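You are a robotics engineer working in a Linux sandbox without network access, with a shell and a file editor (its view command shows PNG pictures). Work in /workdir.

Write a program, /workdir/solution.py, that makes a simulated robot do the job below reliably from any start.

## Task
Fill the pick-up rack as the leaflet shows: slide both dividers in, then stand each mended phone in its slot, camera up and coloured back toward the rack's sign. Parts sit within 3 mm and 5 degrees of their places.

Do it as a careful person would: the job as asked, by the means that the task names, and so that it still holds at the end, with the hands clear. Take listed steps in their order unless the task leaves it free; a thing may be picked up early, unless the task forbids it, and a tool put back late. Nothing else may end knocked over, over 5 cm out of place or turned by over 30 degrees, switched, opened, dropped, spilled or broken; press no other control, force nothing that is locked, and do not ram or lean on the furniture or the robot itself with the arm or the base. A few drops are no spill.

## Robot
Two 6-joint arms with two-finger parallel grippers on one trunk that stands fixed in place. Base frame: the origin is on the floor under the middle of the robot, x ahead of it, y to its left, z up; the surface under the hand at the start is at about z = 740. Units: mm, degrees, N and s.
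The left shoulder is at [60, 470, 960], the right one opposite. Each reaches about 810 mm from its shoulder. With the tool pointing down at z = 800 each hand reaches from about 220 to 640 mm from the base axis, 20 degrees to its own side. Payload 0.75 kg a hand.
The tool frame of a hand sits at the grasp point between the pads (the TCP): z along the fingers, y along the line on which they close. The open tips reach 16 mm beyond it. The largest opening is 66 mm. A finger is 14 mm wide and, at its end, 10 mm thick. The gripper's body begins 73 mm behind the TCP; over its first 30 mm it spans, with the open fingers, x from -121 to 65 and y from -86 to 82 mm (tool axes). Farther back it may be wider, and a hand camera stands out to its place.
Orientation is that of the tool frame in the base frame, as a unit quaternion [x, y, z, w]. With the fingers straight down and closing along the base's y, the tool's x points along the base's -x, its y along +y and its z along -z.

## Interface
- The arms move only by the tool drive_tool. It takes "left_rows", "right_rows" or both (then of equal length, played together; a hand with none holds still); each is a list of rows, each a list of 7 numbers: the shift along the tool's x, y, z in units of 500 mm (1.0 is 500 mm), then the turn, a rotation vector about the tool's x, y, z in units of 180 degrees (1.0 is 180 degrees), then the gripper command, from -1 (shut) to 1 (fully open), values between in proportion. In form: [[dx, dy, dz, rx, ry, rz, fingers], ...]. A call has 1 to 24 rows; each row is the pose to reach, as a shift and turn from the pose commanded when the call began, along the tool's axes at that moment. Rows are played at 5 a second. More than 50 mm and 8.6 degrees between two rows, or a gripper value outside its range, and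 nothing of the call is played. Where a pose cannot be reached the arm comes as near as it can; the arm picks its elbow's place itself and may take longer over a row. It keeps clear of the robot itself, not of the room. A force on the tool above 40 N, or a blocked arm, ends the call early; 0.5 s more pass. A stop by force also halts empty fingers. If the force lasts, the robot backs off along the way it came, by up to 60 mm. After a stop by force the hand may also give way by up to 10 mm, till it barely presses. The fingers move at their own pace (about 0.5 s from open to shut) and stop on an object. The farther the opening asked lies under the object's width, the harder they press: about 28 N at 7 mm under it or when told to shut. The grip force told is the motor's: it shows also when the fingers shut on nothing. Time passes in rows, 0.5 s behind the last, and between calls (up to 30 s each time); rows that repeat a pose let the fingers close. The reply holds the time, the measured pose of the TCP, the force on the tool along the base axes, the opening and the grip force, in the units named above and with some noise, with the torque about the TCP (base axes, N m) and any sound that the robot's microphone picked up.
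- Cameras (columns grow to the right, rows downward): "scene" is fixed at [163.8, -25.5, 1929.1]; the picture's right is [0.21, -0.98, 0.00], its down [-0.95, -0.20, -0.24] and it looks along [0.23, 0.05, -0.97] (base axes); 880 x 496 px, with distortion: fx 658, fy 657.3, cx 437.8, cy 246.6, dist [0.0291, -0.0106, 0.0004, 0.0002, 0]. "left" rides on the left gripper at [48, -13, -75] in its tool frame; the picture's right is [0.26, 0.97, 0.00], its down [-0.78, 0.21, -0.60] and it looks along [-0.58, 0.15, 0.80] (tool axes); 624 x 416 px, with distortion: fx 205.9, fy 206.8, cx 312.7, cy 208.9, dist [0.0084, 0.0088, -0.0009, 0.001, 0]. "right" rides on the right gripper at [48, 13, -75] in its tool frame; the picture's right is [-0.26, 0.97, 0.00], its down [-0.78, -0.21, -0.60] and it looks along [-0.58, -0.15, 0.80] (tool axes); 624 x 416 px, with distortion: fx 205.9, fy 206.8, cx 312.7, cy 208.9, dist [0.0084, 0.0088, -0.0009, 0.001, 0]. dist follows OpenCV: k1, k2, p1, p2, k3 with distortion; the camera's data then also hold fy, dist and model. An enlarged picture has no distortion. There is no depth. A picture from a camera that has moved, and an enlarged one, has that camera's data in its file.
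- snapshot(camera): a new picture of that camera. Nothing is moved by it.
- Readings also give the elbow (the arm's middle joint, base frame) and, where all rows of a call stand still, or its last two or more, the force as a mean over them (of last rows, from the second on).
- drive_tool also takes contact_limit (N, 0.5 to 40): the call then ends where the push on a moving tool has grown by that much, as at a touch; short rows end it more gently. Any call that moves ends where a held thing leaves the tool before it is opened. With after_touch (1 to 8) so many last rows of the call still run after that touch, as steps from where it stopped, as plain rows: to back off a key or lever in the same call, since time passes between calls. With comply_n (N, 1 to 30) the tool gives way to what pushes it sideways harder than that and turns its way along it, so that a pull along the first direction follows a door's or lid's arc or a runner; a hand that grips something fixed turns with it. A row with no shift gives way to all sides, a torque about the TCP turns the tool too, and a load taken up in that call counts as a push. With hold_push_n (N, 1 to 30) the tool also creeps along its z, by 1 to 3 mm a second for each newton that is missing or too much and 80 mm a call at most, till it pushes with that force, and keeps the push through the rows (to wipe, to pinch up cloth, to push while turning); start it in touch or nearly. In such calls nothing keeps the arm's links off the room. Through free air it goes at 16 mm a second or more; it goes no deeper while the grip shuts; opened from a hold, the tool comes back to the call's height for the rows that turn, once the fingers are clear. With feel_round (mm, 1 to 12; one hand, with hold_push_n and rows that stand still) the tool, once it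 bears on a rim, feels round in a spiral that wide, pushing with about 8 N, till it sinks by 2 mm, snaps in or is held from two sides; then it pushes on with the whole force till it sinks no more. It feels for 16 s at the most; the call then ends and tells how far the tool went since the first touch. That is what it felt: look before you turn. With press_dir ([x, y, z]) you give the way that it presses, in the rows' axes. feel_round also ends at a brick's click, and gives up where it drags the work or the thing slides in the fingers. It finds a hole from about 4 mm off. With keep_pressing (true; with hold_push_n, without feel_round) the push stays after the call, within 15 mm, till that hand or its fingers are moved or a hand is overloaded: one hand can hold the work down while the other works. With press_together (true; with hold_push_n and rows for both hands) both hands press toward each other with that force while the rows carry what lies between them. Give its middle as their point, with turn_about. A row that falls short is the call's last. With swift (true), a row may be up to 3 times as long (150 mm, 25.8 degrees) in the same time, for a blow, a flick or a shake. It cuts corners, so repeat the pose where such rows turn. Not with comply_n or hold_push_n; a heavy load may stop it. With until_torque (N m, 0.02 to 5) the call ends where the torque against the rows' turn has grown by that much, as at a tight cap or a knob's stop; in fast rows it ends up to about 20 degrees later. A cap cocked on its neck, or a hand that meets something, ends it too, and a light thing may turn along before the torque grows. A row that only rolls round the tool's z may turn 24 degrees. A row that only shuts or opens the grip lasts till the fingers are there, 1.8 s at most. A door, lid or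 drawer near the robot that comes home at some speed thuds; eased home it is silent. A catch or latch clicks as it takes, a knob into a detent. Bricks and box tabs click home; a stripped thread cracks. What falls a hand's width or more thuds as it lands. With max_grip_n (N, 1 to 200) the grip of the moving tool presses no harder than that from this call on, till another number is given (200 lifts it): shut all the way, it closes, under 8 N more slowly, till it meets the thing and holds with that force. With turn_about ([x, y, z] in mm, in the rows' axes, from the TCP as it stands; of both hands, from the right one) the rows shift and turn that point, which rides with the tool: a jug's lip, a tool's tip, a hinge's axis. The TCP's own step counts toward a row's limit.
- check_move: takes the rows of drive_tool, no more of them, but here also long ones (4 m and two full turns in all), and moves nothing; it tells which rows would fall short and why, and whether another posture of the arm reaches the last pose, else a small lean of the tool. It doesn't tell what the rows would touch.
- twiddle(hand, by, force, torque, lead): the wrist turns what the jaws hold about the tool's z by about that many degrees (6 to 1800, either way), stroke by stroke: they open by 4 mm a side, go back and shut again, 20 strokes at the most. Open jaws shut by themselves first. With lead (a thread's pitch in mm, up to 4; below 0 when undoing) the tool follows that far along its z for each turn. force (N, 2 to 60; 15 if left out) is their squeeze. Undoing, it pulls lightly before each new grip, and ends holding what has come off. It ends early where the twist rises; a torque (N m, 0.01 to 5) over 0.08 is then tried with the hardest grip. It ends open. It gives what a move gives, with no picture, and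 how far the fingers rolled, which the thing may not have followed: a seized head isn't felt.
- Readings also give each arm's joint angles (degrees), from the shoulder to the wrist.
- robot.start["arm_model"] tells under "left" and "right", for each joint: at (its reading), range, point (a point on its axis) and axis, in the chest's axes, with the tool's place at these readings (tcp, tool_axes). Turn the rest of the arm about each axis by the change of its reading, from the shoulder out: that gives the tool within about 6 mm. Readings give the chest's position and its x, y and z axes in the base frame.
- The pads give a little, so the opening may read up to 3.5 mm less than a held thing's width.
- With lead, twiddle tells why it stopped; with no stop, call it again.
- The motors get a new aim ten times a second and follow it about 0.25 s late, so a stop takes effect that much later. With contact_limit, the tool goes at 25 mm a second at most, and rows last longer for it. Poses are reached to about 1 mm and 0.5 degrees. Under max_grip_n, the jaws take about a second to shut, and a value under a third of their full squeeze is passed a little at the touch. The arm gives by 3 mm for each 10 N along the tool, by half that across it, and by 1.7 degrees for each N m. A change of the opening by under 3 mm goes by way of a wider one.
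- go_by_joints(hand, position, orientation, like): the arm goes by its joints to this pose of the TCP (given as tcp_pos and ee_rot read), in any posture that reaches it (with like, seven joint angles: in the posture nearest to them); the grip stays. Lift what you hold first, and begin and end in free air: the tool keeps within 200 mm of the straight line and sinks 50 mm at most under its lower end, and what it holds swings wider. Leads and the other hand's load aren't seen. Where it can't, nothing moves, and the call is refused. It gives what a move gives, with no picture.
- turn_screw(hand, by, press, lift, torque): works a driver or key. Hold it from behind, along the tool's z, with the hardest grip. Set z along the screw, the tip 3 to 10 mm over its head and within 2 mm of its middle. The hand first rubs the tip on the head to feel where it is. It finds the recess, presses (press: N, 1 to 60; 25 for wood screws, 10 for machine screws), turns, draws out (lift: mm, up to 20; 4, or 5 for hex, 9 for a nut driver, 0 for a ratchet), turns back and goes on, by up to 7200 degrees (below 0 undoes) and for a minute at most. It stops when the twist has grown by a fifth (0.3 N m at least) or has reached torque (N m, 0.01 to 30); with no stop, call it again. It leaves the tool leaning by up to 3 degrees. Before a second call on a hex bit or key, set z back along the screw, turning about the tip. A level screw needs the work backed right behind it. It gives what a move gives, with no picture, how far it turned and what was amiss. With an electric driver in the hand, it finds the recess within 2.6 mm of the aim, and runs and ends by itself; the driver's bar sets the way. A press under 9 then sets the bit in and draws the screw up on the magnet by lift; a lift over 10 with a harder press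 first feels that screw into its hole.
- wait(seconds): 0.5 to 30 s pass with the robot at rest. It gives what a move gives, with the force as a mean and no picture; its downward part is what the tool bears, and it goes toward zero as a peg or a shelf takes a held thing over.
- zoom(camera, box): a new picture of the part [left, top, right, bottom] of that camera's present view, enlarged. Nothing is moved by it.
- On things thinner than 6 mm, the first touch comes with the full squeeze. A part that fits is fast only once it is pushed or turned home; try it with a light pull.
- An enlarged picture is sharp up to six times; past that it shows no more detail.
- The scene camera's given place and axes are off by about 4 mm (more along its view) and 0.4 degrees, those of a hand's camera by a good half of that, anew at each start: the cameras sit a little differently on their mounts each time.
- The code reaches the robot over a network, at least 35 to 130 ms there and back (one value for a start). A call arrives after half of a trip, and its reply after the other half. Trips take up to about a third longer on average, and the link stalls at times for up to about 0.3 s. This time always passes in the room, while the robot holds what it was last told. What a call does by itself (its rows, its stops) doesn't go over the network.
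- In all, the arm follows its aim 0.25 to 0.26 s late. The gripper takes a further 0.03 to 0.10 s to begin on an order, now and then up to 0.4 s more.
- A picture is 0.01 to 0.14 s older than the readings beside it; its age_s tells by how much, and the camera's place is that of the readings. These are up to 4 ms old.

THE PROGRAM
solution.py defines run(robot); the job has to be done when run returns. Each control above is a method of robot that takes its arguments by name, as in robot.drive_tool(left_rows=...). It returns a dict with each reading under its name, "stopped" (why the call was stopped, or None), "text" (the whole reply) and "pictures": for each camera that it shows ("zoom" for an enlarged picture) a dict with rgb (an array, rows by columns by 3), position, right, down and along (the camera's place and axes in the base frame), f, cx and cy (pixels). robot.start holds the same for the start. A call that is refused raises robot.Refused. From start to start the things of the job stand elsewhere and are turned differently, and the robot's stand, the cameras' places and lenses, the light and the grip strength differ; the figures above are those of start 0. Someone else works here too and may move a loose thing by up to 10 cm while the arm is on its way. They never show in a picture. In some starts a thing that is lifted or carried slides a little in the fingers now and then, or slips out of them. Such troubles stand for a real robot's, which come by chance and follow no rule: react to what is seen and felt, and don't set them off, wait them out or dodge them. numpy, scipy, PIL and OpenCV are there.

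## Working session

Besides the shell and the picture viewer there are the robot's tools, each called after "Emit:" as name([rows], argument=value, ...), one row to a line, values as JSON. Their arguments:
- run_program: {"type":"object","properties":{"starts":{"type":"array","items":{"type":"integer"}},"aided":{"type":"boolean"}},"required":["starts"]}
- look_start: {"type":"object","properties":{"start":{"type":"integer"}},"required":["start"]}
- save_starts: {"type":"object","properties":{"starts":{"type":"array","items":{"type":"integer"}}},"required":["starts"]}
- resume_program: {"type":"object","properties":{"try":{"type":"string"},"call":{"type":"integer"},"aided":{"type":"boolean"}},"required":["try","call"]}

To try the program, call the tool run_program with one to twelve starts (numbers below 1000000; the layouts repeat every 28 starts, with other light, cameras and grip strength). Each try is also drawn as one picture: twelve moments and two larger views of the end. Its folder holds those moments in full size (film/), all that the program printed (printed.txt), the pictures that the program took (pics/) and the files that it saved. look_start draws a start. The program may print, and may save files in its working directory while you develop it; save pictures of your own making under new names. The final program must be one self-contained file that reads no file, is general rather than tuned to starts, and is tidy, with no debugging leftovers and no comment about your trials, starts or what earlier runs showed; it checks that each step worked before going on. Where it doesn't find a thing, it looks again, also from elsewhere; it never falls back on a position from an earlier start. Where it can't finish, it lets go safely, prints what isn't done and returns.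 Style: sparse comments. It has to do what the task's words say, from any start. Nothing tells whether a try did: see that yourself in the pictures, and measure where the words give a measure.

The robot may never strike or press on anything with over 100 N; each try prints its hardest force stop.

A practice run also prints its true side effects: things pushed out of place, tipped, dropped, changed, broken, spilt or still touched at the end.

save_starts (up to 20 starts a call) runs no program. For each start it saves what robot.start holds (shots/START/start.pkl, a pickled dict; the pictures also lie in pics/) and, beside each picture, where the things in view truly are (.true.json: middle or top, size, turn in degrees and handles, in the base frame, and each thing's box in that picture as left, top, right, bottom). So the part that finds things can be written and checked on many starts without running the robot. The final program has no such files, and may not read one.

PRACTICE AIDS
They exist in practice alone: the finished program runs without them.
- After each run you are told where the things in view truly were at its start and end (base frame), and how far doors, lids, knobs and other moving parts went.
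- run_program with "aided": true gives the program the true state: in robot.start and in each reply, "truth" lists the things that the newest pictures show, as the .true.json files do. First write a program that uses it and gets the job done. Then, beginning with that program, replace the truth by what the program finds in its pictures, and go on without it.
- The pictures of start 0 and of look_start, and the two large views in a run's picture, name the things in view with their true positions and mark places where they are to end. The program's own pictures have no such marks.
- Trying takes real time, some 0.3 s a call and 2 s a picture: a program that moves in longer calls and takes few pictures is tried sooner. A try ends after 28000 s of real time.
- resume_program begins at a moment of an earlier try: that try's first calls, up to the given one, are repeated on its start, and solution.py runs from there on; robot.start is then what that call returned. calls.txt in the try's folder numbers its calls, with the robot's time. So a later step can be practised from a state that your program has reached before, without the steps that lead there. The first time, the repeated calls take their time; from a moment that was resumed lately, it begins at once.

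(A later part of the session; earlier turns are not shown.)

```bash
cd /workdir/dev; ls; wc -l p*.py; cat mk.sh; cat p1_geom.py p2_things.py
```

```text
S.py
S_old.py
a.txt
an2.py
an2b.py
an3.py
b.txt
ba0.py
ba1.py
c67.pkl
cal1.py
cal2.py
cal4.pkl
cal5.pkl
cols.pkl
data.py
dbg.py
dv.py
e1.py
e2.py
e3.py
e4.py
e5.py
e6.py
e7.py
e8.py
e9.py
ed.py
fake.py
lag76.pkl
lagdata.py
lib0.py
mk.sh
mont.py
old
p1_geom.py
p2_things.py
p3_arm.py
p4_vision.py
p5_scene.py
p6_control.py
p7_plan.py
p8_bench.py
p9_job.py
ph5.pkl
r54.pkl
r59.pkl
r67_a.pkl
r67_b.pkl
r67_base.pkl
rackcases.pkl
replay.py
rp.pkl
rp.py
slant.pkl
t1.py
t10.py
t11.py
t12.py
t13.py
t14.py
t15.py
t16.py
t17.py
t18.py
t19.py
t2.py
t20.py
t21.py
t22.py
t23.py
t24.py
t25.py
t26.py
t27.py
t28.py
t29.py
t3.py
t30.py
t31.py
t32.py
t33.py
t34.py
t35.py
t36.py
t37.py
t4.py
t40.pkl
t40.py
t41.pkl
t41.py
t42.py
t5.py
t50.py
t51.py
t52.py
t53.py
t54.py
t55.py
t56.py
t57.py
t58.py
t59.py
t6.py
t60.py
t61.py
t62.py
t63.py
t64.py
t65.py
t66.py
t67.py
t68.py
t69.py
t7.py
t70.py
t71.py
t72.py
t73.py
t74.py
t75.py
t76.py
t77.py
t78.py
t79.py
t8.py
t80.py
t81.py
t82.py
t83.py
t84.py
t85.py
t86.py
t9.py
top.py
v.sh
views4.pkl
vis0.py
x1.py
x2.py
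x3.py
x4.py
x5.py
x6.py
x7.py
   153 p1_geom.py
    57 p2_things.py
    76 p3_arm.py
   322 p4_vision.py
    95 p5_scene.py
   285 p6_control.py
   197 p7_plan.py
   285 p8_bench.py
   797 p9_job.py
  2267 total
cd /workdir/dev; cat p[0-9]_*.py > S.py
if [ -n "$1" ]; then cat S.py dbg.py $( [ "$1" != job ] && echo $1 ) > ../solution.py; fi
from collections import namedtuple
from functools import cached_property, lru_cache
from itertools import product
from types import SimpleNamespace

import cv2
import numpy as np
from scipy.fft import irfft2, next_fast_len, rfft2
from scipy.linalg import block_diag
from scipy.ndimage import gaussian_filter1d, maximum_filter, maximum_filter1d, minimum_filter
from scipy.sparse.csgraph import dijkstra
from scipy.spatial import ConvexHull
from scipy.spatial.transform import Rotation

# ---------------------------------------------------------------- poses


def rot(vector):
    return cv2.Rodrigues(np.radians(np.asarray(vector, float)))[0]


def rx(angle):
    return rot([angle, 0, 0])


def ry(angle):
    return rot([0, angle, 0])


def rz(angle):
    return rot([0, 0, angle])


def rotvec(R):
    return np.degrees(Rotation.from_matrix(R[..., :3, :3]).as_rotvec())


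def pose(R=None, p=(0, 0, 0)):
    T = np.eye(4)
    if R is not None:
        T[:3, :3] = R
    T[:3, 3] = p
    return T


def shift(x=0.0, y=0.0, z=0.0):
    return pose(None, (x, y, z))


def inv(T):
    return np.linalg.inv(T)


def apply(T, points):
    moved = np.asarray(points, float) @ T[..., :3, :3].swapaxes(-1, -2)
    return moved + (T[:3, 3] if T.ndim == 2 else T[..., None, :3, 3])


def twist(d):
    return pose(rot(d[3:]), d[:3])


def untwist(T):
    return np.concatenate([T[..., :3, 3], rotvec(T)], -1)


def apart(A, B):
    return np.linalg.norm(A[:3, 3] - B[:3, 3]), np.linalg.norm(rotvec(A[:3, :3].T @ B[:3, :3]))


def between(A, B, share):
    turn = rot(share * rotvec(A[:3, :3].T @ B[:3, :3]))
    return pose(A[:3, :3] @ turn, A[:3, 3] + share * (B[:3, 3] - A[:3, 3]))


def heading(T):
    return np.degrees(np.arctan2(T[1, 0], T[0, 0]))


def unit(v):
    return v / (np.linalg.norm(v, axis=-1, keepdims=True) + 1e-12)


def wrap(angle):
    return (angle + 180) % 360 - 180


# ---------------------------------------------------------------- solids


def box(x0, x1, y0, y1, z0, z1):
    return np.array([(x, y, z) for x in (x0, x1) for y in (y0, y1) for z in (z0, z1)], float)


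def prism(outline, x0, x1):
    return np.array([(x, y, z) for x in (x0, x1) for y, z in outline], float)


def lattice(corners, spacing):
    """Points all through a box-like piece."""
    points = corners.reshape(2, 2, 2, 3)
    for axis, step in enumerate(np.broadcast_to(spacing, 3)):
        a, b = np.split(points, 2, axis)
        count = int(np.linalg.norm(b - a, axis=-1).max() / step) + 2
        points = np.concatenate([a + share * (b - a) for share in np.linspace(0, 1, count)], axis)
    return points.reshape(-1, 3)


class Solid:
    """A union of convex pieces, each given by its corners."""

    def __init__(self, corners):
        self.corners = list(corners)
        self.points = np.vstack(corners)
        self.hulls = [ConvexHull(piece) for piece in corners]
        self.pieces = [h.equations[np.unique(h.equations.round(4) + 0.0, axis=0, return_index=True)[1]]
                       for h in self.hulls]
        self.planes = np.vstack(self.pieces)
        self.first = np.cumsum([0] + [len(p) for p in self.pieces])

    @cached_property
    def edges(self):
        """For each edge its ends, the normals of its two faces and the middle of its piece."""
        return np.array([np.vstack([h.points[np.delete(ends, k)], h.equations[[i, j], :3], h.points.mean(0)])
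                         for h in self.hulls for i, ends in enumerate(h.simplices)
                         for k, j in enumerate(h.neighbors[i])
                         if j > i and h.equations[i, :3] @ h.equations[j, :3] < 0.99])

    def cast(self, origin, rays):
        """Distance factor and plane number of the first hit of each ray (inf and -1 for none)."""
        rays = np.ascontiguousarray(rays.T, np.float32)
        best = np.full(rays.shape[1], np.inf, np.float32)
        face = np.full(rays.shape[1], -1)
        for planes, first in zip(self.pieces, self.first):
            height = (planes[:, :3] @ origin + planes[:, 3]).astype(np.float32)
            front = np.flatnonzero(height > 0)
            if not len(front):
                continue
            rate = (-planes[:, :3].T / np.where(abs(height) < 1e-6, -1e-6, height)).T.astype(np.float32) @ rays
            enter = rate[front].min(0)
            hit = np.flatnonzero((enter > np.maximum(rate[height <= 0].max(0), 1e-9)) & (enter > 1 / best))
            best[hit] = 1 / enter[hit]
            face[hit] = first + front[rate[front][:, hit].argmin(0)]
        return best, face

    def distance(self, points):
        """Signed distance, on the short side outside corners."""
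        flat = np.ascontiguousarray(points.reshape(-1, 3).T, np.float32)
        nearest = np.full(flat.shape[1], np.inf, np.float32)
        for planes in self.pieces:
            planes = planes.astype(np.float32)
            np.minimum(nearest, (planes[:, :3] @ flat + planes[:, 3:]).max(0), out=nearest)
        return nearest.reshape(points.shape[:-1])


# ---------------------------------------------------------------- the things

TABLE = 740.0
LEAFLET = (("white", "blue", "orange"), ("green", "pink", "black"), ("red", "yellow", "purple"))
COLOURS = {
    "white": (227, 222, 210), "blue": (66, 108, 198), "orange": (250, 148, 72),
    "green": (72, 150, 90), "pink": (220, 150, 175), "black": (56, 55, 54),
    "red": (202, 55, 61), "yellow": (246, 224, 76), "purple": (118, 74, 168),
    "divider": (128, 84, 52), "finger": (30, 30, 30), "rack": (190, 186, 118), "table": (95, 130, 104),
    "printer": (64, 71, 72), "screen": (35, 35, 37),
}
SLOT_X, SLOT_Y, GROOVE_X = (-83.4, 0.0, 83.4), (40.0, 0.0, -40.0), 41.7
STEPS, SLOT_FLOORS, GROOVE_FLOOR = (93.0, 82.2, 64.3, 46.3), (44.0, 26.0, 8.0), 8.0


def levelled(T):
    """The pose on the table that is nearest to this pose of the rack."""
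    return pose(rz(heading(T)), [*apply(T, [0, 0, 50])[:2], TABLE])


def rack_solid():
    """Origin on the table under its middle; y points from the sign to the back."""
    foot, wide = 3.5, 58.3
    end = [(-wide, foot), (-wide, 50.1), (40.1, 97), (wide, 97), (wide, foot)]
    pieces = [prism(end, -129, -122.7), prism(end, 122.7, 129), box(-128, 128, -57, 57, foot, 8),
              box(-128, 128, -wide + 0.01, -54.9, foot, STEPS[3] - 2.7),
              box(-128, 128, 54.9, wide - 0.01, foot, STEPS[0] - 2.7)]
    for a, b in (-122.7, -44), (-39.4, 39.4), (44, 122.7):
        for (c, d), top in zip(((46.1, wide), (6.1, 33.9), (-33.9, -6.1), (-wide, -46.1)), STEPS):
            pieces.append(np.vstack([box(a, b, c, d, foot, top - 2.7),
                                     box(a + 1.25, b - 1.25, c + 2.25, d - 2.25, top - 1, top)]))
    return Solid(pieces)


def phone_solid(wide=29.4, long=62.5, thick=3.5, radius=8.8):
    """Origin in its middle; y points to the camera end, z out of the coloured back."""
    arc = np.radians(np.linspace(0, 90, 5))
    return Solid([np.array([(sx * (wide + radius * (np.cos(a) - 1)), sy * (long + radius * (np.sin(a) - 1)), z)
                            for a in arc for sx in (-1, 1) for sy in (-1, 1) for z in (-thick, thick)])])


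def divider_solid(low=56.6, knee=24.0, long=52.5, high=104.0):
    """Origin in the middle of its foot; y points to the high end."""
    outline = [(-long, 0), (-long, low), (knee, high), (long - 6, high), (long, high - 6), (long, 0)]
    return Solid([prism(outline, -1.5, 1.5)])


def fingers_solid(opening, grow=0.0, tip=(-1.5, 8.45, 0, 2, 16.2), root=(-22.3, 20.9, 5.45, 27.9, -45)):
    levels = [tip[:4] + (tip[4] + grow,), root, root[:4] + (-70,)]
    return Solid([np.array([(x, side * (opening / 2 + y), z) for x0, x1, y0, y1, z in levels
                            for x in (x0 - grow, x1 + grow) for y in (y0 - grow, y1 + grow)]) for side in (-1, 1)])


RACK, PHONE, DIVIDER = rack_solid(), phone_solid(), divider_solid()
WALL, WALL_PLACE = Solid([box(-122, 122, -6.1, 6.1, -11, 0)]), shift(0, 52.2, STEPS[0])
```

```bash
cd /workdir/dev; cat p4_vision.py
```

```text
# ---------------------------------------------------------------- fitting solids to pictures

DRAWS, SCATTER = np.random.default_rng(0).normal(size=(2500, 6)), np.random.default_rng(0).random((1500, 2))


def tone(rgb):
    """Two colour differences and the brightness, all logarithmic."""
    r, g, b = np.moveaxis(np.log(np.asarray(rgb, np.float32) + 12), -1, 0)
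    return np.stack([(r - g) * 0.707, (r + g - 2 * b) * 0.408, (r + g + b) / 3], -1)


def unlike(tones, reference, shade=0.45):
    """How far tones lie from a reference tone. On strong colours hue counts most and shade least."""
    strength = np.hypot(*reference[:2])
    light = (tones[..., 2] - reference[2]) / (0.35 + 0.9 * strength)
    light = np.maximum(light, -shade * light)
    if strength < 0.13:
        return np.sqrt((((tones - reference)[..., :2] / 0.1) ** 2).sum(-1) + light ** 2)
    a, b = reference[:2] / strength
    along = np.maximum(tones[..., 0] * a + tones[..., 1] * b, 0)
    hue = (tones[..., 1] * a - tones[..., 0] * b) / (0.045 + 0.16 * along)
    return np.sqrt(hue ** 2 + (np.log((along + 0.06) / (strength + 0.06)) / 0.5) ** 2 + light ** 2)


class View:
    """A picture without distortion. Poses called M are in the camera's frame."""

    def __init__(self, picture, gain=np.float32(1)):
        self.f, self.c = picture["f"], np.array([picture["cx"], picture["cy"]])
        U, _, V = np.linalg.svd(np.c_[picture["right"], picture["down"], picture["along"]])
        self.told = self.T = pose(U @ V, picture["position"])
        self.image = np.minimum(picture["rgb"].astype(np.float32) * gain, 255 * gain.min())
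        self.size = np.array(self.image.shape[1::-1])
        self.blockers, self.camera, self.q = [], None, None

    def project(self, points):
        return self.pixels(apply(inv(self.T), points))

    def pixels(self, P):
        return self.c + self.f * P[..., :2] / np.maximum(P[..., 2:], 1e-3)

    def rays(self, u):
        return np.concatenate([(u - self.c) / self.f, np.ones(u.shape[:-1] + (1,))], -1)

    def inside(self, u, margin):
        return ((u >= margin) & (u <= self.size - 1 - margin)).all(-1)

    def sample(self, u, image=None):
        u = u.astype(np.float32)
        return cv2.remap(self.image if image is None else image, u[..., 0], u[..., 1], cv2.INTER_LINEAR,
                         borderMode=cv2.BORDER_REPLICATE)

    def hidden(self, P):
        out = np.zeros(P.shape[:-1], bool)
        for solid, M in self.blockers:
            out |= hit(solid, M, P)[0] < 1
        return out

    def edge_points(self, solid, M, spacing):
        """Visible points on edges: on the solid, in the picture, their normals there, and which are outline."""
        E = solid.edges
        facing = ((E[:, 2:4] * (inv(M)[:3, 3] - E[:, :1])).sum(-1) > 0) & ~mirrors(solid, M, E[:, 2:4])
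        rim = facing.sum(1) == 1
        shown = rim | (facing.all(1) & ((E[:, 2] * E[:, 3]).sum(1) < 0.8))
        inner = np.where(rim[:, None], -np.where(facing[:, :1], E[:, 3], E[:, 2]), unit(E[:, 4] - E[:, 0]))[shown]
        E, rim = E[shown], rim[shown]
        length = np.linalg.norm(self.pixels(apply(M, E[:, 0])) - self.pixels(apply(M, E[:, 1])), axis=1)
        ends = np.r_[0, np.cumsum(np.clip(length / spacing, 1e-3, 80))]
        at = np.arange(0.5, ends[-1])
        i = np.searchsorted(ends, at) - 1
        X = E[i, 0] + ((at - ends[i]) / np.diff(ends)[i])[:, None] * (E[i, 1] - E[i, 0])
        P = apply(M, X)
        u = self.pixels(P)
        keep = (P[:, 2] > 20) & self.inside(u, 4) & ~self.hidden(P)
        if len(solid.pieces) > 1:
            keep &= hit(solid, M, P)[0] > 1 - 0.6 / np.linalg.norm(P, axis=1)
        along = unit(self.pixels(apply(M, X + 0.1 * unit(E[i, 1] - E[i, 0]))) - u)
        n = np.c_[-along[:, 1], along[:, 0]]
        inward = self.pixels(apply(M, X + 0.1 * inner[i])) - u
        n[(n * inward).sum(1) > 0] *= -1
        return X[keep], u[keep], n[keep], rim[i][keep]

    def profiles(self, u, n, offsets, blur):
        image = cv2.GaussianBlur(self.image, (0, 0), blur)
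        line = u[:, None] + offsets[..., None] * n[:, None]
        side = np.c_[n[:, 1], -n[:, 0]][:, None]
        return sum(self.sample(line + k * side, image) for k in (-2, 0, 2)) / 3

    def slopes(self, M, X, n):
        """Pixels that edge points move along their normals, for each mm and degree of the solid."""
        P = apply(M, X)
        z = P[:, 2:]
        g = self.f * np.c_[n / z, -(n * P[:, :2]).sum(1, keepdims=True) / z ** 2] @ M[:3, :3]
        return np.c_[g, np.radians(np.cross(X, g))]

    def colour_of(self, solid, M):
        """Taken from the faces that are seen most squarely, since gloss pales the others."""
        corners = np.clip(self.pixels(apply(M, solid.points)), 0, self.size - 1)
        u = corners.min(0) + np.ptp(corners, axis=0) * SCATTER
        depth, square, _ = facing(solid, M, self.rays(u))
        u, depth, square = u[square > 0], depth[square > 0], square[square > 0]
        shown = ~self.hidden(self.rays(u) * depth[:, None])
        if shown.sum() < 5:
            return np.zeros(3)
        return np.median(self.sample(u[None, shown & (square >= min(0.5, np.sort(square[shown])[-5] * 0.8))])[0], 0)


def mirrors(solid, M, normals):
    """A phone's screen seen nearly edge on shows only its surroundings."""
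    return (normals[..., 2] < -0.99) & (solid is PHONE and aspect(M) > -0.3)


def aspect(M):
    """1 where a phone turns its back to the camera, -1 where it turns its screen."""
    return unit(inv(M)[:3, 3])[2]


def hit(solid, M, rays):
    back = inv(M)
    depth, face = solid.cast(back[:3, 3], rays.reshape(-1, 3) @ back[:3, :3].T)
    return depth.reshape(rays.shape[:-1]), face.reshape(rays.shape[:-1])


def facing(solid, M, rays):
    """Where rays meet a solid, the cosine of their slant (0 on a phone's screen, -1 for a miss) and the normals."""
    depth, face = hit(solid, M, rays)
    normal = solid.planes[face, :3] @ M[:3, :3].T
    square = -(normal * unit(rays)).sum(-1) * ((solid.planes[face, 2] > -0.99) | (solid is not PHONE))
    return depth, np.where(face < 0, -1, square), normal


class Edges:
    """Points on a solid's edges, with a score for each offset at which the edge might truly lie."""

    def __init__(self, view, X, u, n, rim, scores, step):
        self.view, self.X, self.u, self.n, self.rim, self.scores = view, X, u, n, rim, scores
        self.step, self.reach = step * np.ones((len(X), 1)), scores.shape[1] // 2

    def search(self, M, root):
        """The best pose out of many drawn from the spread root."""
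        J = self.view.slopes(M, self.X, self.n) @ root / self.step
        rows = np.arange(len(J))
        centre, spread = np.zeros(6), np.eye(6) * 1.2
        for _ in range(6):
            blur = np.clip(0.15 * np.sqrt(((J @ spread) ** 2).sum(1).mean()), 0.7, 3)
            scores = np.pad(gaussian_filter1d(self.scores.clip(0) ** 2, blur, axis=1) * blur, ((0, 0), (1, 1)))
            trial = centre + DRAWS @ spread.T
            at = np.clip(np.rint(trial @ J.T).astype(int) + self.reach + 1, 0, scores.shape[1] - 1)
            best = trial[np.argsort(0.001 * (trial ** 2).sum(1) - scores[rows, at].mean(1))[:40]]
            centre, spread = best[:10].mean(0), np.linalg.cholesky(np.cov(best.T) * 1.5 + 1e-4 * np.eye(6))
        return M @ twist(root @ best[0])

    def settle(self, M, guess, root, wide):
        """Least squares on the pose and on how much blur swells the outline."""
        a, b, c = self.scores[:, :-2], self.scores[:, 1:-1], self.scores[:, 2:]
        weight = np.where((b > a) & (b >= c) & (b > 0.25), b, 0) ** 3
        place = np.arange(1 - self.reach, self.reach) + np.clip((a - c) / np.minimum(a - 2 * b + c, -1e-6), -1, 1) / 2
        prior, swell = block_diag(inv(root @ root.T), 2.0), 0.0
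        for sigma in np.geomspace(wide, 0.8, 8):
            now = ((self.view.pixels(apply(M, self.X)) - self.u) * self.n).sum(1) + swell * self.rim
            error = place * self.step - now[:, None]
            w = weight * np.exp(-0.5 * (error / (sigma * self.step)) ** 2)
            total = w.sum(1)
            self.found = total / (total + 0.05)
            J = np.c_[self.view.slopes(M, self.X, self.n), self.rim]
            trust = self.found / (2 * self.step[:, 0]) ** 2
            H = J.T @ (J * trust[:, None])
            pull = J.T @ (trust * (w * error).sum(1) / (total + 1e-9)) - prior @ np.r_[untwist(inv(guess) @ M), swell]
            step = np.linalg.solve(H + prior, pull)
            M, swell = M @ twist(step[:6]), swell + step[6]
        self.information = H[:6, :6] - np.outer(H[6, :6], H[6, :6]) / (H + prior)[6, 6]
        return M

    def result(self, M):
        weights = 1 / self.step[:, 0]
        return Fit(M, np.average(self.found, weights=weights), self.information, weights.sum())


def outline_edges(view, solid, M, colour, step, reach):
    X, u, n, rim = view.edge_points(solid, M, 6)
    if rim.sum() < 12:
        return None
    beside = view.rays(u[:, None] + np.array([-2.5, 2.5])[:, None] * step * n[:, None])
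    _, square, normal = facing(solid, M, beside)
    keep = rim | ((square >= 0).all(1) & (len(solid.pieces) == 1))
    X, u, n, rim, square = X[keep], u[keep], n[keep], rim[keep], np.where(rim, square[:, 0], square.min(1))[keep]
    more_lit = np.diff(normal[keep] @ view.T[2, :3])
    steps = np.maximum(step, 0.4 * view.f / apply(M, X)[:, 2:])
    real = view.profiles(u, n, np.arange(-reach - 3, reach + 4) * steps, 0.6 * step)
    far = unlike(tone(real), tone(colour))
    within, beyond = (far[:, :-6] + far[:, 1:-5]) / 2, (far[:, 5:-1] + far[:, 6:]) / 2
    against_light = np.clip(-2 * more_lit * np.sign((real[:, 4:-2] - real[:, 2:-4]).sum(2)), 0, 1)
    fitting = np.where(rim[:, None],
                       0.7 + 0.7 * (beyond - within) / (beyond + within + 0.3) - 0.15 * np.clip(within - 1.5, 0, 3),
                       0.9 - 0.25 * np.clip(np.maximum(within, beyond) - 1.5, 0, 3))
    if solid is PHONE:
        fitting += (0.8 - fitting) * np.clip(2.25 - 5 * abs(square[:, None]), 0, 1)
    fitting -= 0.35 * against_light * ~rim[:, None]
    change = np.linalg.norm(real[:, 4:-2] - real[:, 2:-4], axis=2)
    level = real[:, 3:-3].mean(2).min(1, keepdims=True) * 0.05 + 4
    peak = change / maximum_filter1d(change + 1e-3, 5, axis=1)
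    scores = peak * change / (change + level) * gaussian_filter1d(fitting.clip(0.2, 1), 1.0, axis=1)
    return Edges(view, X, u, n, rim, scores, steps)


def face_shades(solid):
    normal, offset = solid.planes[:, :3], -solid.planes[:, 3]
    outer = ((abs(normal[:, 0]) > 0.99) & (offset > 128)) | ((abs(normal[:, 1]) > 0.99) & (offset > 57))
    _, first, kind = np.unique(np.c_[np.round(normal * 2.4) + 0.0, outer], axis=0, return_index=True,
                               return_inverse=True)
    up = normal[first, 2]
    return kind.ravel(), np.where(up > 0.85, 1, np.where(up > 0.2, 0.88, np.where(outer[first], 0.66, 0.48)))


RACK_KIND, RACK_SHADE = face_shades(RACK)


def rack_edges(view, M, step, reach, learn):
    """The rack's edges lie close together, so whole rendered profiles are matched."""
    X, u, n, _ = view.edge_points(RACK, M, 7)
    half, none = 4, len(RACK_SHADE)
    rays = view.rays(u[:, None] + np.arange(-3 * half - 1, 3 * half + 2)[:, None] / 3 * step * n[:, None])
    depth, face = hit(RACK, M, rays)
    keep = ~view.hidden(rays[:, ::13] * np.minimum(depth[:, ::13, None], 2000)).any(1)
    if keep.sum() < 20:
        return None
    X, u, n, face = X[keep], u[keep], n[keep], face[keep]
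    kind = np.where(face < 0, none, RACK_KIND[face])
    real = view.profiles(u, n, np.arange(-half - reach, half + reach + 1) * step, 0.55 * step)
    middle, coarse = real[:, reach:reach + 2 * half + 1], kind[:, 1::3]
    colours = np.r_[RACK_SHADE, 0][:, None] ** [1, 1, 1.6] * np.percentile(middle[coarse < none], 80, axis=0)
    for k in range(none * learn):
        pure = (kind[:, :-2:3] == k) & (coarse == k) & (kind[:, 2::3] == k)
        if pure.sum() > 15:
            colours[k] = np.median(middle[pure], 0)
    light = (middle.sum(2) * (coarse < none)).sum(1) / (colours[coarse].sum((1, 2)) + 1)
    model = colours[kind] * (light.clip(0.3, 1.3)[:, None, None] if learn else 1)
    behind = np.where(coarse[:, :1] == none, real[:, 0], real[:, -1])
    model = np.where((kind == none)[..., None], behind[:, None], model)
    model = np.diff(gaussian_filter1d(model, 2.4, axis=1, mode="nearest")[:, 1::3], axis=1)
    model *= np.hanning(2 * half + 4)[2:-2, None] ** 0.5
    windows = np.lib.stride_tricks.sliding_window_view(np.diff(real, axis=1), 2 * half, axis=1)
    size = np.sqrt((model ** 2).sum((1, 2)))[:, None]
    scores = np.einsum("nsck,nkc->ns", windows, model) / (size + 3)
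    scores /= np.sqrt((windows ** 2).sum((2, 3)) + (0.6 * size) ** 2 + 16)
    keep = size[:, 0] > 7
    if keep.sum() < 20:
        return None
    return Edges(view, X[keep], u[keep], n[keep], np.zeros(keep.sum()), scores[keep], step)


Fit = namedtuple("Fit", "M quality information points", defaults=[0.0, np.zeros((6, 6)), 0])


def spread(*parts):
    """Root of the sum of spreads, each given as (frame within the solid's frame, six deviations or a root)."""
    total = np.zeros((6, 6))
    for T, deviations in parts:
        R = T[:3, :3]
        A = np.block([[R, np.radians(np.cross(T[:3, 3], R.T).T)], [np.zeros((3, 3)), R]])
        A = A @ (np.diag(deviations) if np.ndim(deviations) == 1 else deviations)
        total += A @ A.T
    return np.linalg.cholesky(total)


def fit_outline(view, solid, guess, root, colour):
    X, _, n, _ = view.edge_points(solid, guess, 12)
    span = 2.8 * np.sqrt(((view.slopes(guess, X, n) @ root) ** 2).sum(1).max(initial=0))
    first = np.clip(span / 25, 1.5, 3)
    M = guess
    for step, reach in (first, int(np.clip(span / first, 6, 35))), (1.5, 7), (1, 5), (1, 3):
        edges = outline_edges(view, solid, M, colour, step, reach)
        if edges is None:
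            return Fit(guess)
        if M is guess:
            M = edges.settle(edges.search(M, root), guess, root, 1.5)
        else:
            M = edges.settle(M, guess, root, reach / 2)
        colour = view.colour_of(solid, M) if solid is PHONE else colour
    return edges.result(M)


def turn_onto_rack(view, M, widest, rolls):
    """Turns the camera so that the rack's edges meet those in the picture best."""
    _, u, n, _ = view.edge_points(RACK, M, 9)
    if len(u) < 20:
        return M
    face = hit(RACK, M, view.rays(u[:, None] + np.array([-4, 4])[:, None] * n[:, None]))[1]
    contrast = np.diff(np.where(face < 0, 0.3, RACK_SHADE[RACK_KIND[face]]))[:, 0]
    grey = np.log(cv2.GaussianBlur(view.image[..., 0], (0, 0), 2.5) + 20)
    slope = np.dstack([cv2.Sobel(grey, cv2.CV_32F, 1, 0), cv2.Sobel(grey, cv2.CV_32F, 0, 1)]) / 8
    slope /= np.linalg.norm(slope, axis=2, keepdims=True) + 0.015
    rays = view.rays(u)
    axis = unit(rays.mean(0))
    across = unit(np.cross([0, 1, 0], axis))
    axes = np.array([across, np.cross(axis, across)])
    steps = np.arange(-widest, widest, max(np.degrees(3 / view.f), widest / 30))
    grid = np.stack(np.meshgrid(steps, steps), -1).reshape(-1, 2)
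    best = -np.inf, np.eye(3)
    for roll in np.arange(-int(rolls / 1.5), int(rolls / 1.5) + 1) * 1.5:
        P = rays @ rot(axis * roll).T
        moves = np.array([view.pixels(P @ rot(a).T) - view.pixels(P @ rot(-a).T) for a in axes]) / 2
        U = view.pixels(P).astype(np.float32) + np.tensordot(grid, moves, 1).astype(np.float32)
        score = (np.einsum("gnk,nk->gn", view.sample(U, slope), n.astype(np.float32)) * view.inside(U, 0)) @ contrast
        if score.max() > best[0]:
            best = score.max(), rot(grid[score.argmax()] @ axes) @ rot(axis * roll)
    return pose(best[1]) @ M


def fit_rack(view, guess, root):
    widest = min(np.degrees(2.5 * np.linalg.norm(root[:3]) / np.linalg.norm(guess[:3, 3])), 9)
    M = guess
    if widest > 2.5 or view.camera == "scene":
        M = turn_onto_rack(view, guess, widest, max(widest, 2 * np.linalg.norm(root[5])))
    for step, reach in (2.5, 6), (1.6, 5), (1, 5), (1, 3):
        edges = rack_edges(view, M, step, reach, step < 2)
        if edges is None:
            return Fit(guess)
        M = edges.settle(M, guess, root, reach * 0.6)
    return edges.result(M)
```

```bash
cd /workdir/dev; cat p8_bench.py
```

```text
# ---------------------------------------------------------------- what stands where

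PRINTER = Solid([box(-53, 53, -58, 58, 0, 74)])
STAND = Solid([box(-7, 7, -37, 37, -4, 16)])
PLATFORM = box(-300, 215, -750, 750, 0, 850)
ROUGH, FAIR, FINE = np.array([[4, 4, 5, 7, 7, 4], [2, 2, 5, 6, 6, 1.5], [1, 1, 1, 1.5, 1.5, 0.7]], float)
AT_REST, FLAT = np.array([[1, 1, 0.3, 0.05, 0.05, 0.4], [2, 2, 2, 0.4, 0.4, 1.5]])
MAT, CLUTTER = TABLE + 11, TABLE + 21
NUDGED, STANDING, UPRIGHT = np.array([[8, 8, 1, 1, 1, 4], [4, 5, 3, 0.3, 2.5, 2], [4, 4, 5, 0.7, 1.4, 2.4]])
AROUND = np.vstack([lattice(box(*sides, 0, 0), 4) for sides in (
    (-37, 37, -70, -70), (-37, 37, 70, 70), (-37, -37, -70, 70), (37, 37, -70, 70))])


def laid_flat(T):
    return pose(rot(np.degrees(np.cross(T[:3, 2], [0, 0, np.sign(T[2, 2])]))) @ T[:3, :3], T[:3, 3])


class Thing:
    def __init__(self, name, solid, colour, place=None):
        self.name, self.solid, self.colour, self.place = name, solid, colour, place
        self.pose = self.doubt = self.home = self.seat = None
        self.misses, self.blanks, self.end, self.checked, self.sought = [], [], 0.0, False, False
        self.block = box(*np.c_[solid.points.min(0), solid.points.max(0)].ravel())
        self.hull_points = lattice(self.block, 20)
        if solid is not PHONE:
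            self.block = solid.points[ConvexHull(solid.points).vertices]

    def expect(self, T, doubt=FINE):
        self.pose, self.doubt = T, doubt

    def points(self):
        return apply(self.pose, self.block)

    def weigh_ends(self, evidence):
        """Adds to the evidence that a phone's lenses lie at its +y end, and turns its frame if they do not."""
        turn = pose(rz(180 * (self.end + evidence < 0)))
        self.pose, self.end = self.pose @ turn, abs(self.end + evidence)
        return turn

    def error(self):
        """How far it stands from its place, in mm and degrees."""
        middle = shift(*self.block.mean(0))
        return apart(self.seat @ middle, self.place @ middle)

    def in_place(self, distance=3.0, angle=5.0):
        return self.checked and self.error()[0] < distance and self.error()[1] < angle


class Bench:
    def __init__(self, rig):
        self.rig, self.calibration = rig, rig.calibration
        self.rack = Thing("rack", RACK, "rack")
        self.dividers = [Thing(f"{which} divider", DIVIDER, "divider", shift(x, 0, GROOVE_FLOOR))
                         for which, x in (("left", -GROOVE_X), ("right", GROOVE_X))]
        self.rows = [[Thing(f"{colour} phone", PHONE, colour, pose(rx(90), (x, y, floor + 62.5)))
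                      for colour, x in zip(colours, SLOT_X)]
                     for colours, y, floor in zip(LEAFLET, SLOT_Y, SLOT_FLOORS)]
        self.phones = sum(self.rows, [])
        self.things = [self.rack] + self.phones + self.dividers
        self.fixtures, self.edge, self.ground = [], AREA[0, :2], MAT

    def holder(self, thing):
        return next((arm for arm in self.rig.arms.values() if arm.load is thing), None)

    def loose(self, thing):
        return thing.seat is None and not self.holder(thing)

    def resting(self, *but):
        return [t for t in self.things if t.pose is not None and t not in but and not self.holder(t)]

    def riders(self, thing):
        return [t for t in self.things if thing is self.rack and t.seat is not None]

    def extent(self, thing):
        return np.vstack([apply(t.pose, t.hull_points) for t in [thing] + self.riders(thing)])

    def world(self, arms=(), but=(), floor=TABLE + 40):
        """Everything in the way, these arms included. The floor covers small clutter."""
        pieces = [box(200, 1100, -900, 1200, 0, floor), PLATFORM] + self.fixtures
        for thing in self.resting(*but):
            if thing is self.rack and floor <= TABLE:
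                pieces += [apply(thing.pose, piece) for piece in RACK.corners]
            elif thing.points()[:, 2].max() > floor:
                pieces.append(thing.points())
        for arm in arms:
            pieces += arm_pieces(arm)
            if arm.load and arm.load not in but:
                pieces.append(apply(arm.load_pose(), arm.load.block))
        return Solid(pieces)

    def zoom(self, camera, points, margin=12):
        """An enlarged picture in which the arms are known to hide things."""
        view = self.rig.zoom(camera, points, margin)
        for arm in self.rig.arms.values():
            if arm.side != camera:
                view.blockers.append((Solid(arm_pieces(arm)), inv(view.T)))
        return view

    def fit(self, thing, view, T, root):
        M, own = inv(view.T) @ T, view.blockers
        u = view.project(apply(T, thing.block))
        view.blockers = list(own)
        for other in self.things:
            where = T @ other.seat if other in self.riders(thing) else other.pose
            if self.holder(other):
                where = self.holder(other).load_pose()
            if other is not thing and where is not None:
                v = view.project(apply(where, other.block))
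                if (v.max(0) > u.min(0)).all() and (v.min(0) < u.max(0)).all():
                    view.blockers.append((other.solid, inv(view.T) @ where))
        if thing.solid is DIVIDER and self.loose(thing):
            view.blockers.append((STAND, M))
        fit = fit_rack(view, M, root) if thing is self.rack else \
            fit_outline(view, thing.solid, M, root, COLOURS[thing.colour])
        if thing.solid is DIVIDER or thing.solid is PHONE and aspect(fit.M) > -0.6:
            fit = fit._replace(quality=fit.quality / self.off_colour(thing, tone(view.colour_of(thing.solid, fit.M))))
        view.blockers = own
        return fit

    def off_colour(self, thing, seen):
        """1 for a fitting colour, else more. A loose phone must look more like itself than like any other."""
        far = unlike(seen, tone(COLOURS[thing.colour]))
        if not self.loose(thing):
            return max(1, far / 4)
        nearest = min(unlike(seen, tone(COLOURS[phone.colour])) for phone in self.phones)
        return max(1, far / 2.2, 0.5 + 2.5 * (far - nearest) if thing.solid is PHONE else 0)

    def measure(self, thing, view):
        """Fits a thing at rest near where it is believed to be, and failing that a little way off or lying level."""
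        T = levelled(thing.pose) if thing is self.rack else thing.pose
        doubts = (np.eye(4), thing.doubt), (inv(T) @ view.T, self.calibration.doubt(view))
        fit = self.fit(thing, view, T, spread(*doubts))
        guesses = [(T, spread(*doubts, (np.eye(4), NUDGED * ([1, 1, 0, 0, 0, 1] if thing is self.rack else 1))))]
        if thing.solid is PHONE and self.loose(thing):
            guesses.insert(0, (laid_flat(T), spread((np.eye(4), [3, 3, 4, 0.5, 0.5, 2]), doubts[1])))
        for guess in guesses:
            if fit.quality < (0.62 if thing is self.rack else 0.76):
                other = self.fit(thing, view, *guess)
                fit = other if other.quality > max(fit.quality + 0.07, 0.6) else fit
        return fit

    def note(self, thing, view, fit):
        thing.pose = view.T @ fit.M
        if thing is self.rack or thing.seat is not None:
            self.rack.expect(thing.pose if thing is self.rack else thing.pose @ inv(thing.seat), AT_REST)
            for each in self.riders(self.rack):
                each.pose = self.rack.pose @ each.seat
        elif thing.solid is DIVIDER:
            # In its stand a divider's foot is level.
            level = pose(rx(-np.degrees(np.arcsin(thing.pose[2, 1]))))
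            thing.pose = thing.pose @ shift(z=80) @ level @ shift(z=-80)
            thing.doubt = STANDING * (1 if view.camera == "scene" else 0.5)
        elif view.camera != "scene":
            thing.doubt = FINE
        else:
            # From afar a phone's height and tilt hardly show. With bare table all round it, it lies flat.
            flat = (self.ground_under(apply(thing.pose, AROUND)) == TABLE).mean() > 0.95
            ray = thing.pose[:3, 3] - view.T[:3, 3]
            thing.pose[:3, 3] = view.T[:3, 3] + ray * ((TABLE + 4 if flat else LEVEL - 2) - view.T[2, 3]) / ray[2]
            if flat:
                thing.expect(laid_flat(thing.pose), FLAT)

    def from_above(self, thing):
        view = self.zoom("scene", self.extent(thing), 10)
        fit = self.measure(thing, view)
        if fit.quality < 0.48:
            raise Trouble(f"the {thing.name} is not where it was")
        return view, fit

    def free(self, top, *but):
        """Where on the table no other known thing shows."""
        taken = np.zeros(top.seen.shape, np.float32)
        for points in self.fixtures + [t.points() for t in self.resting(*but)]:
            taken += top.shape(points)
        return (cv2.dilate(taken, np.ones((3, 3))) == 0) & top.seen

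    def on_table(self, top, margin=0):
        return (top.points[..., :2] > self.edge - margin).all(2)

    def survey_ground(self, top):
        """How high things may stand on the table, judged by colour: not at all on green, and little on dark grey."""
        a, b, light = np.moveaxis(top.tones, -1, 0)
        bare = top.seen & (a < -0.1) & (abs(b) < 0.3) | ~self.on_table(top)
        other = top.seen & ~bare & ((np.hypot(a, b) > 0.13) | (light > 5.15))
        other = cv2.morphologyEx(np.uint8(other), cv2.MORPH_OPEN, np.ones((4, 4)))
        self.ground = np.where(bare, TABLE, np.where(other, CLUTTER, np.where(top.seen, MAT, self.ground)))

    def ground_under(self, points, reach=0):
        ground = maximum_filter(self.ground, 2 * round(reach / CELL) + 1)
        cells = np.clip(np.rint((points[..., :2] - AREA[0, :2]) / CELL).astype(int), 0, np.array(ground.shape) - 1)
        return ground[cells[..., 0], cells[..., 1]]

    def survey_table(self, top):
        """Finds the table's edges and the leaflets that lean at its back."""
        green = top.likeness("table") > 0.4
        self.edge = top.points[np.argmax(green.sum(1) > 60), np.argmax(green.sum(0) > 25), :2]
        self.survey_ground(top)
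        paper = (top.likeness("white") > 0.3) & self.on_table(top, -10) & self.free(top)
        count, labels = cv2.connectedComponents(paper.astype(np.uint8))
        for P in (top.points[labels == k, :2] for k in range(1, count)):
            if P[:, 0].max() > 760 and np.ptp(P[:, 1]) > 140:
                # Only the sheet's foot is on the table: the straight front edge of what shows.
                turns = [rz(angle)[:2, :2] for angle in range(-16, 17, 2)]
                R, foot = max(((R, Q[Q[:, 0] < Q[:, 0].min() + 15]) for R, Q in zip(turns, P @ turns)),
                              key=lambda option: len(option[1]))
                (x, right), left = foot.min(0), foot[:, 1].max()
                sheet = [(x + back, y, TABLE + up) for back, up in ((0, 0), (110, 280), (250, 0))
                         for y in (right - 10, left + 10)]
                self.fixtures.append(np.array(sheet) @ block_diag(R.T, 1))

    def survey_printer(self, top):
        likeness = np.maximum(top.likeness("printer"), 0.5 * top.likeness("white")) * self.free(top)
        score, T = top.match(likeness * self.on_table(top), PRINTER.points, [shift(z=TABLE)], 1)[0]
        if score > 0.22:
            fit = fit_outline(top.view, PRINTER, inv(top.view.T) @ T, np.diag([9, 9, 0.1, 0.1, 0.1, 4]),
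                              COLOURS["printer"])
            self.fixtures.append(apply(top.view.T @ fit.M, PRINTER.points * 1.04) if fit.quality > 0.5 else
                                 apply(T, PRINTER.points * 1.12))

    def find(self, thing, top, least=0.5, face_down=False):
        """Searches the table for a thing and checks the likely places in enlarged pictures."""
        riders, phone = self.riders(thing), thing.solid is PHONE
        height = {RACK: TABLE, PHONE: LEVEL, DIVIDER: TABLE + 4}[thing.solid]
        colours = ["screen"] if face_down else [t.colour for t in [thing] + riders]
        points = np.vstack([thing.block] + [apply(t.seat, t.block) for t in riders])
        likeness = top.likeness(*colours) * self.free(top, thing, *riders)
        likeness *= self.on_table(top, 75 if thing is self.rack else 15)
        if thing.solid is DIVIDER:
            likeness = cv2.dilate(likeness, np.ones((3, 3)))
        best = least - 0.05 * bool(riders), None, None
        span = 360 if riders or thing.solid is DIVIDER else 180
        for score, T in top.match(likeness, points, stances(height, 8, span, ry(180 * face_down)), 4):
            if score < 0.05 or best[1] and best[0] > (0.58 if thing is self.rack else 0.72):
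                break
            view = self.zoom(top.view.camera, apply(T, points), 10)
            close = TopView(view)
            T = close.match(close.likeness(*colours) * self.free(close, thing, *riders), points,
                            [pose(rz(a) @ T[:3, :3], (0, 0, height)) for a in range(-12, 13, 3)], 1, T[:2, 3])[0][1]
            for flip in (0,) if phone else (0, 180):
                fit = self.fit(thing, view, T @ pose(rz(flip)), np.diag(ROUGH if phone else UPRIGHT))
                merit = fit.quality * (plainness(view, fit.M) ** 0.5 if phone else 1)
                if view.camera == "scene":
                    merit *= 0.7 ** sum(apart(blank, view.T @ fit.M)[0] < 20 for blank in thing.blanks)
                best = max(best, (merit, view, fit), key=lambda b: b[0])
        _, view, fit = best
        if view is None:
            return False
        thing.doubt, thing.end = FAIR, 0.0
        self.note(thing, view, fit)
        if phone:
            thing.weigh_ends(camera_end(view, fit.M))
        return True

    def overview(self, camera="scene"):
        return TopView(self.zoom(camera, lattice(AREA, 60), 0))

    def survey_rack(self):
        """Measures the rack from above, where it was or wherever it is now. Returns the picture, if it is seen."""
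        for search in False, True:
            if self.find(self.rack, self.overview()) if search else self.rack.pose is not None:
                view = self.zoom("scene", self.extent(self.rack), 10)
                fit = self.measure(self.rack, view)
                if fit.quality > 0.55:
                    self.note(self.rack, view, fit)
                    return view
        return None

    def survey(self):
        """Finds the rack and all that lies loose, from the scene camera. What an arm hides is taken to stay put."""
        if not self.fixtures:
            self.rig.gain = self.rig.gain * self.overview().white_balance()
        top = self.overview()
        loose = [t for t in self.phones + self.dividers if self.loose(t)]
        loose = [t for t in loose if t.pose is None or not top.view.hidden(apply(inv(top.view.T), t.points())).any()]
        for thing in loose:
            thing.expect(None)
        self.fixtures = []
        self.survey_rack()
        self.survey_table(top)
        for least, thing in product((0.7, 0.5), loose):
            if thing.pose is None:
                self.find(thing, top, least)
        self.survey_printer(top)
```

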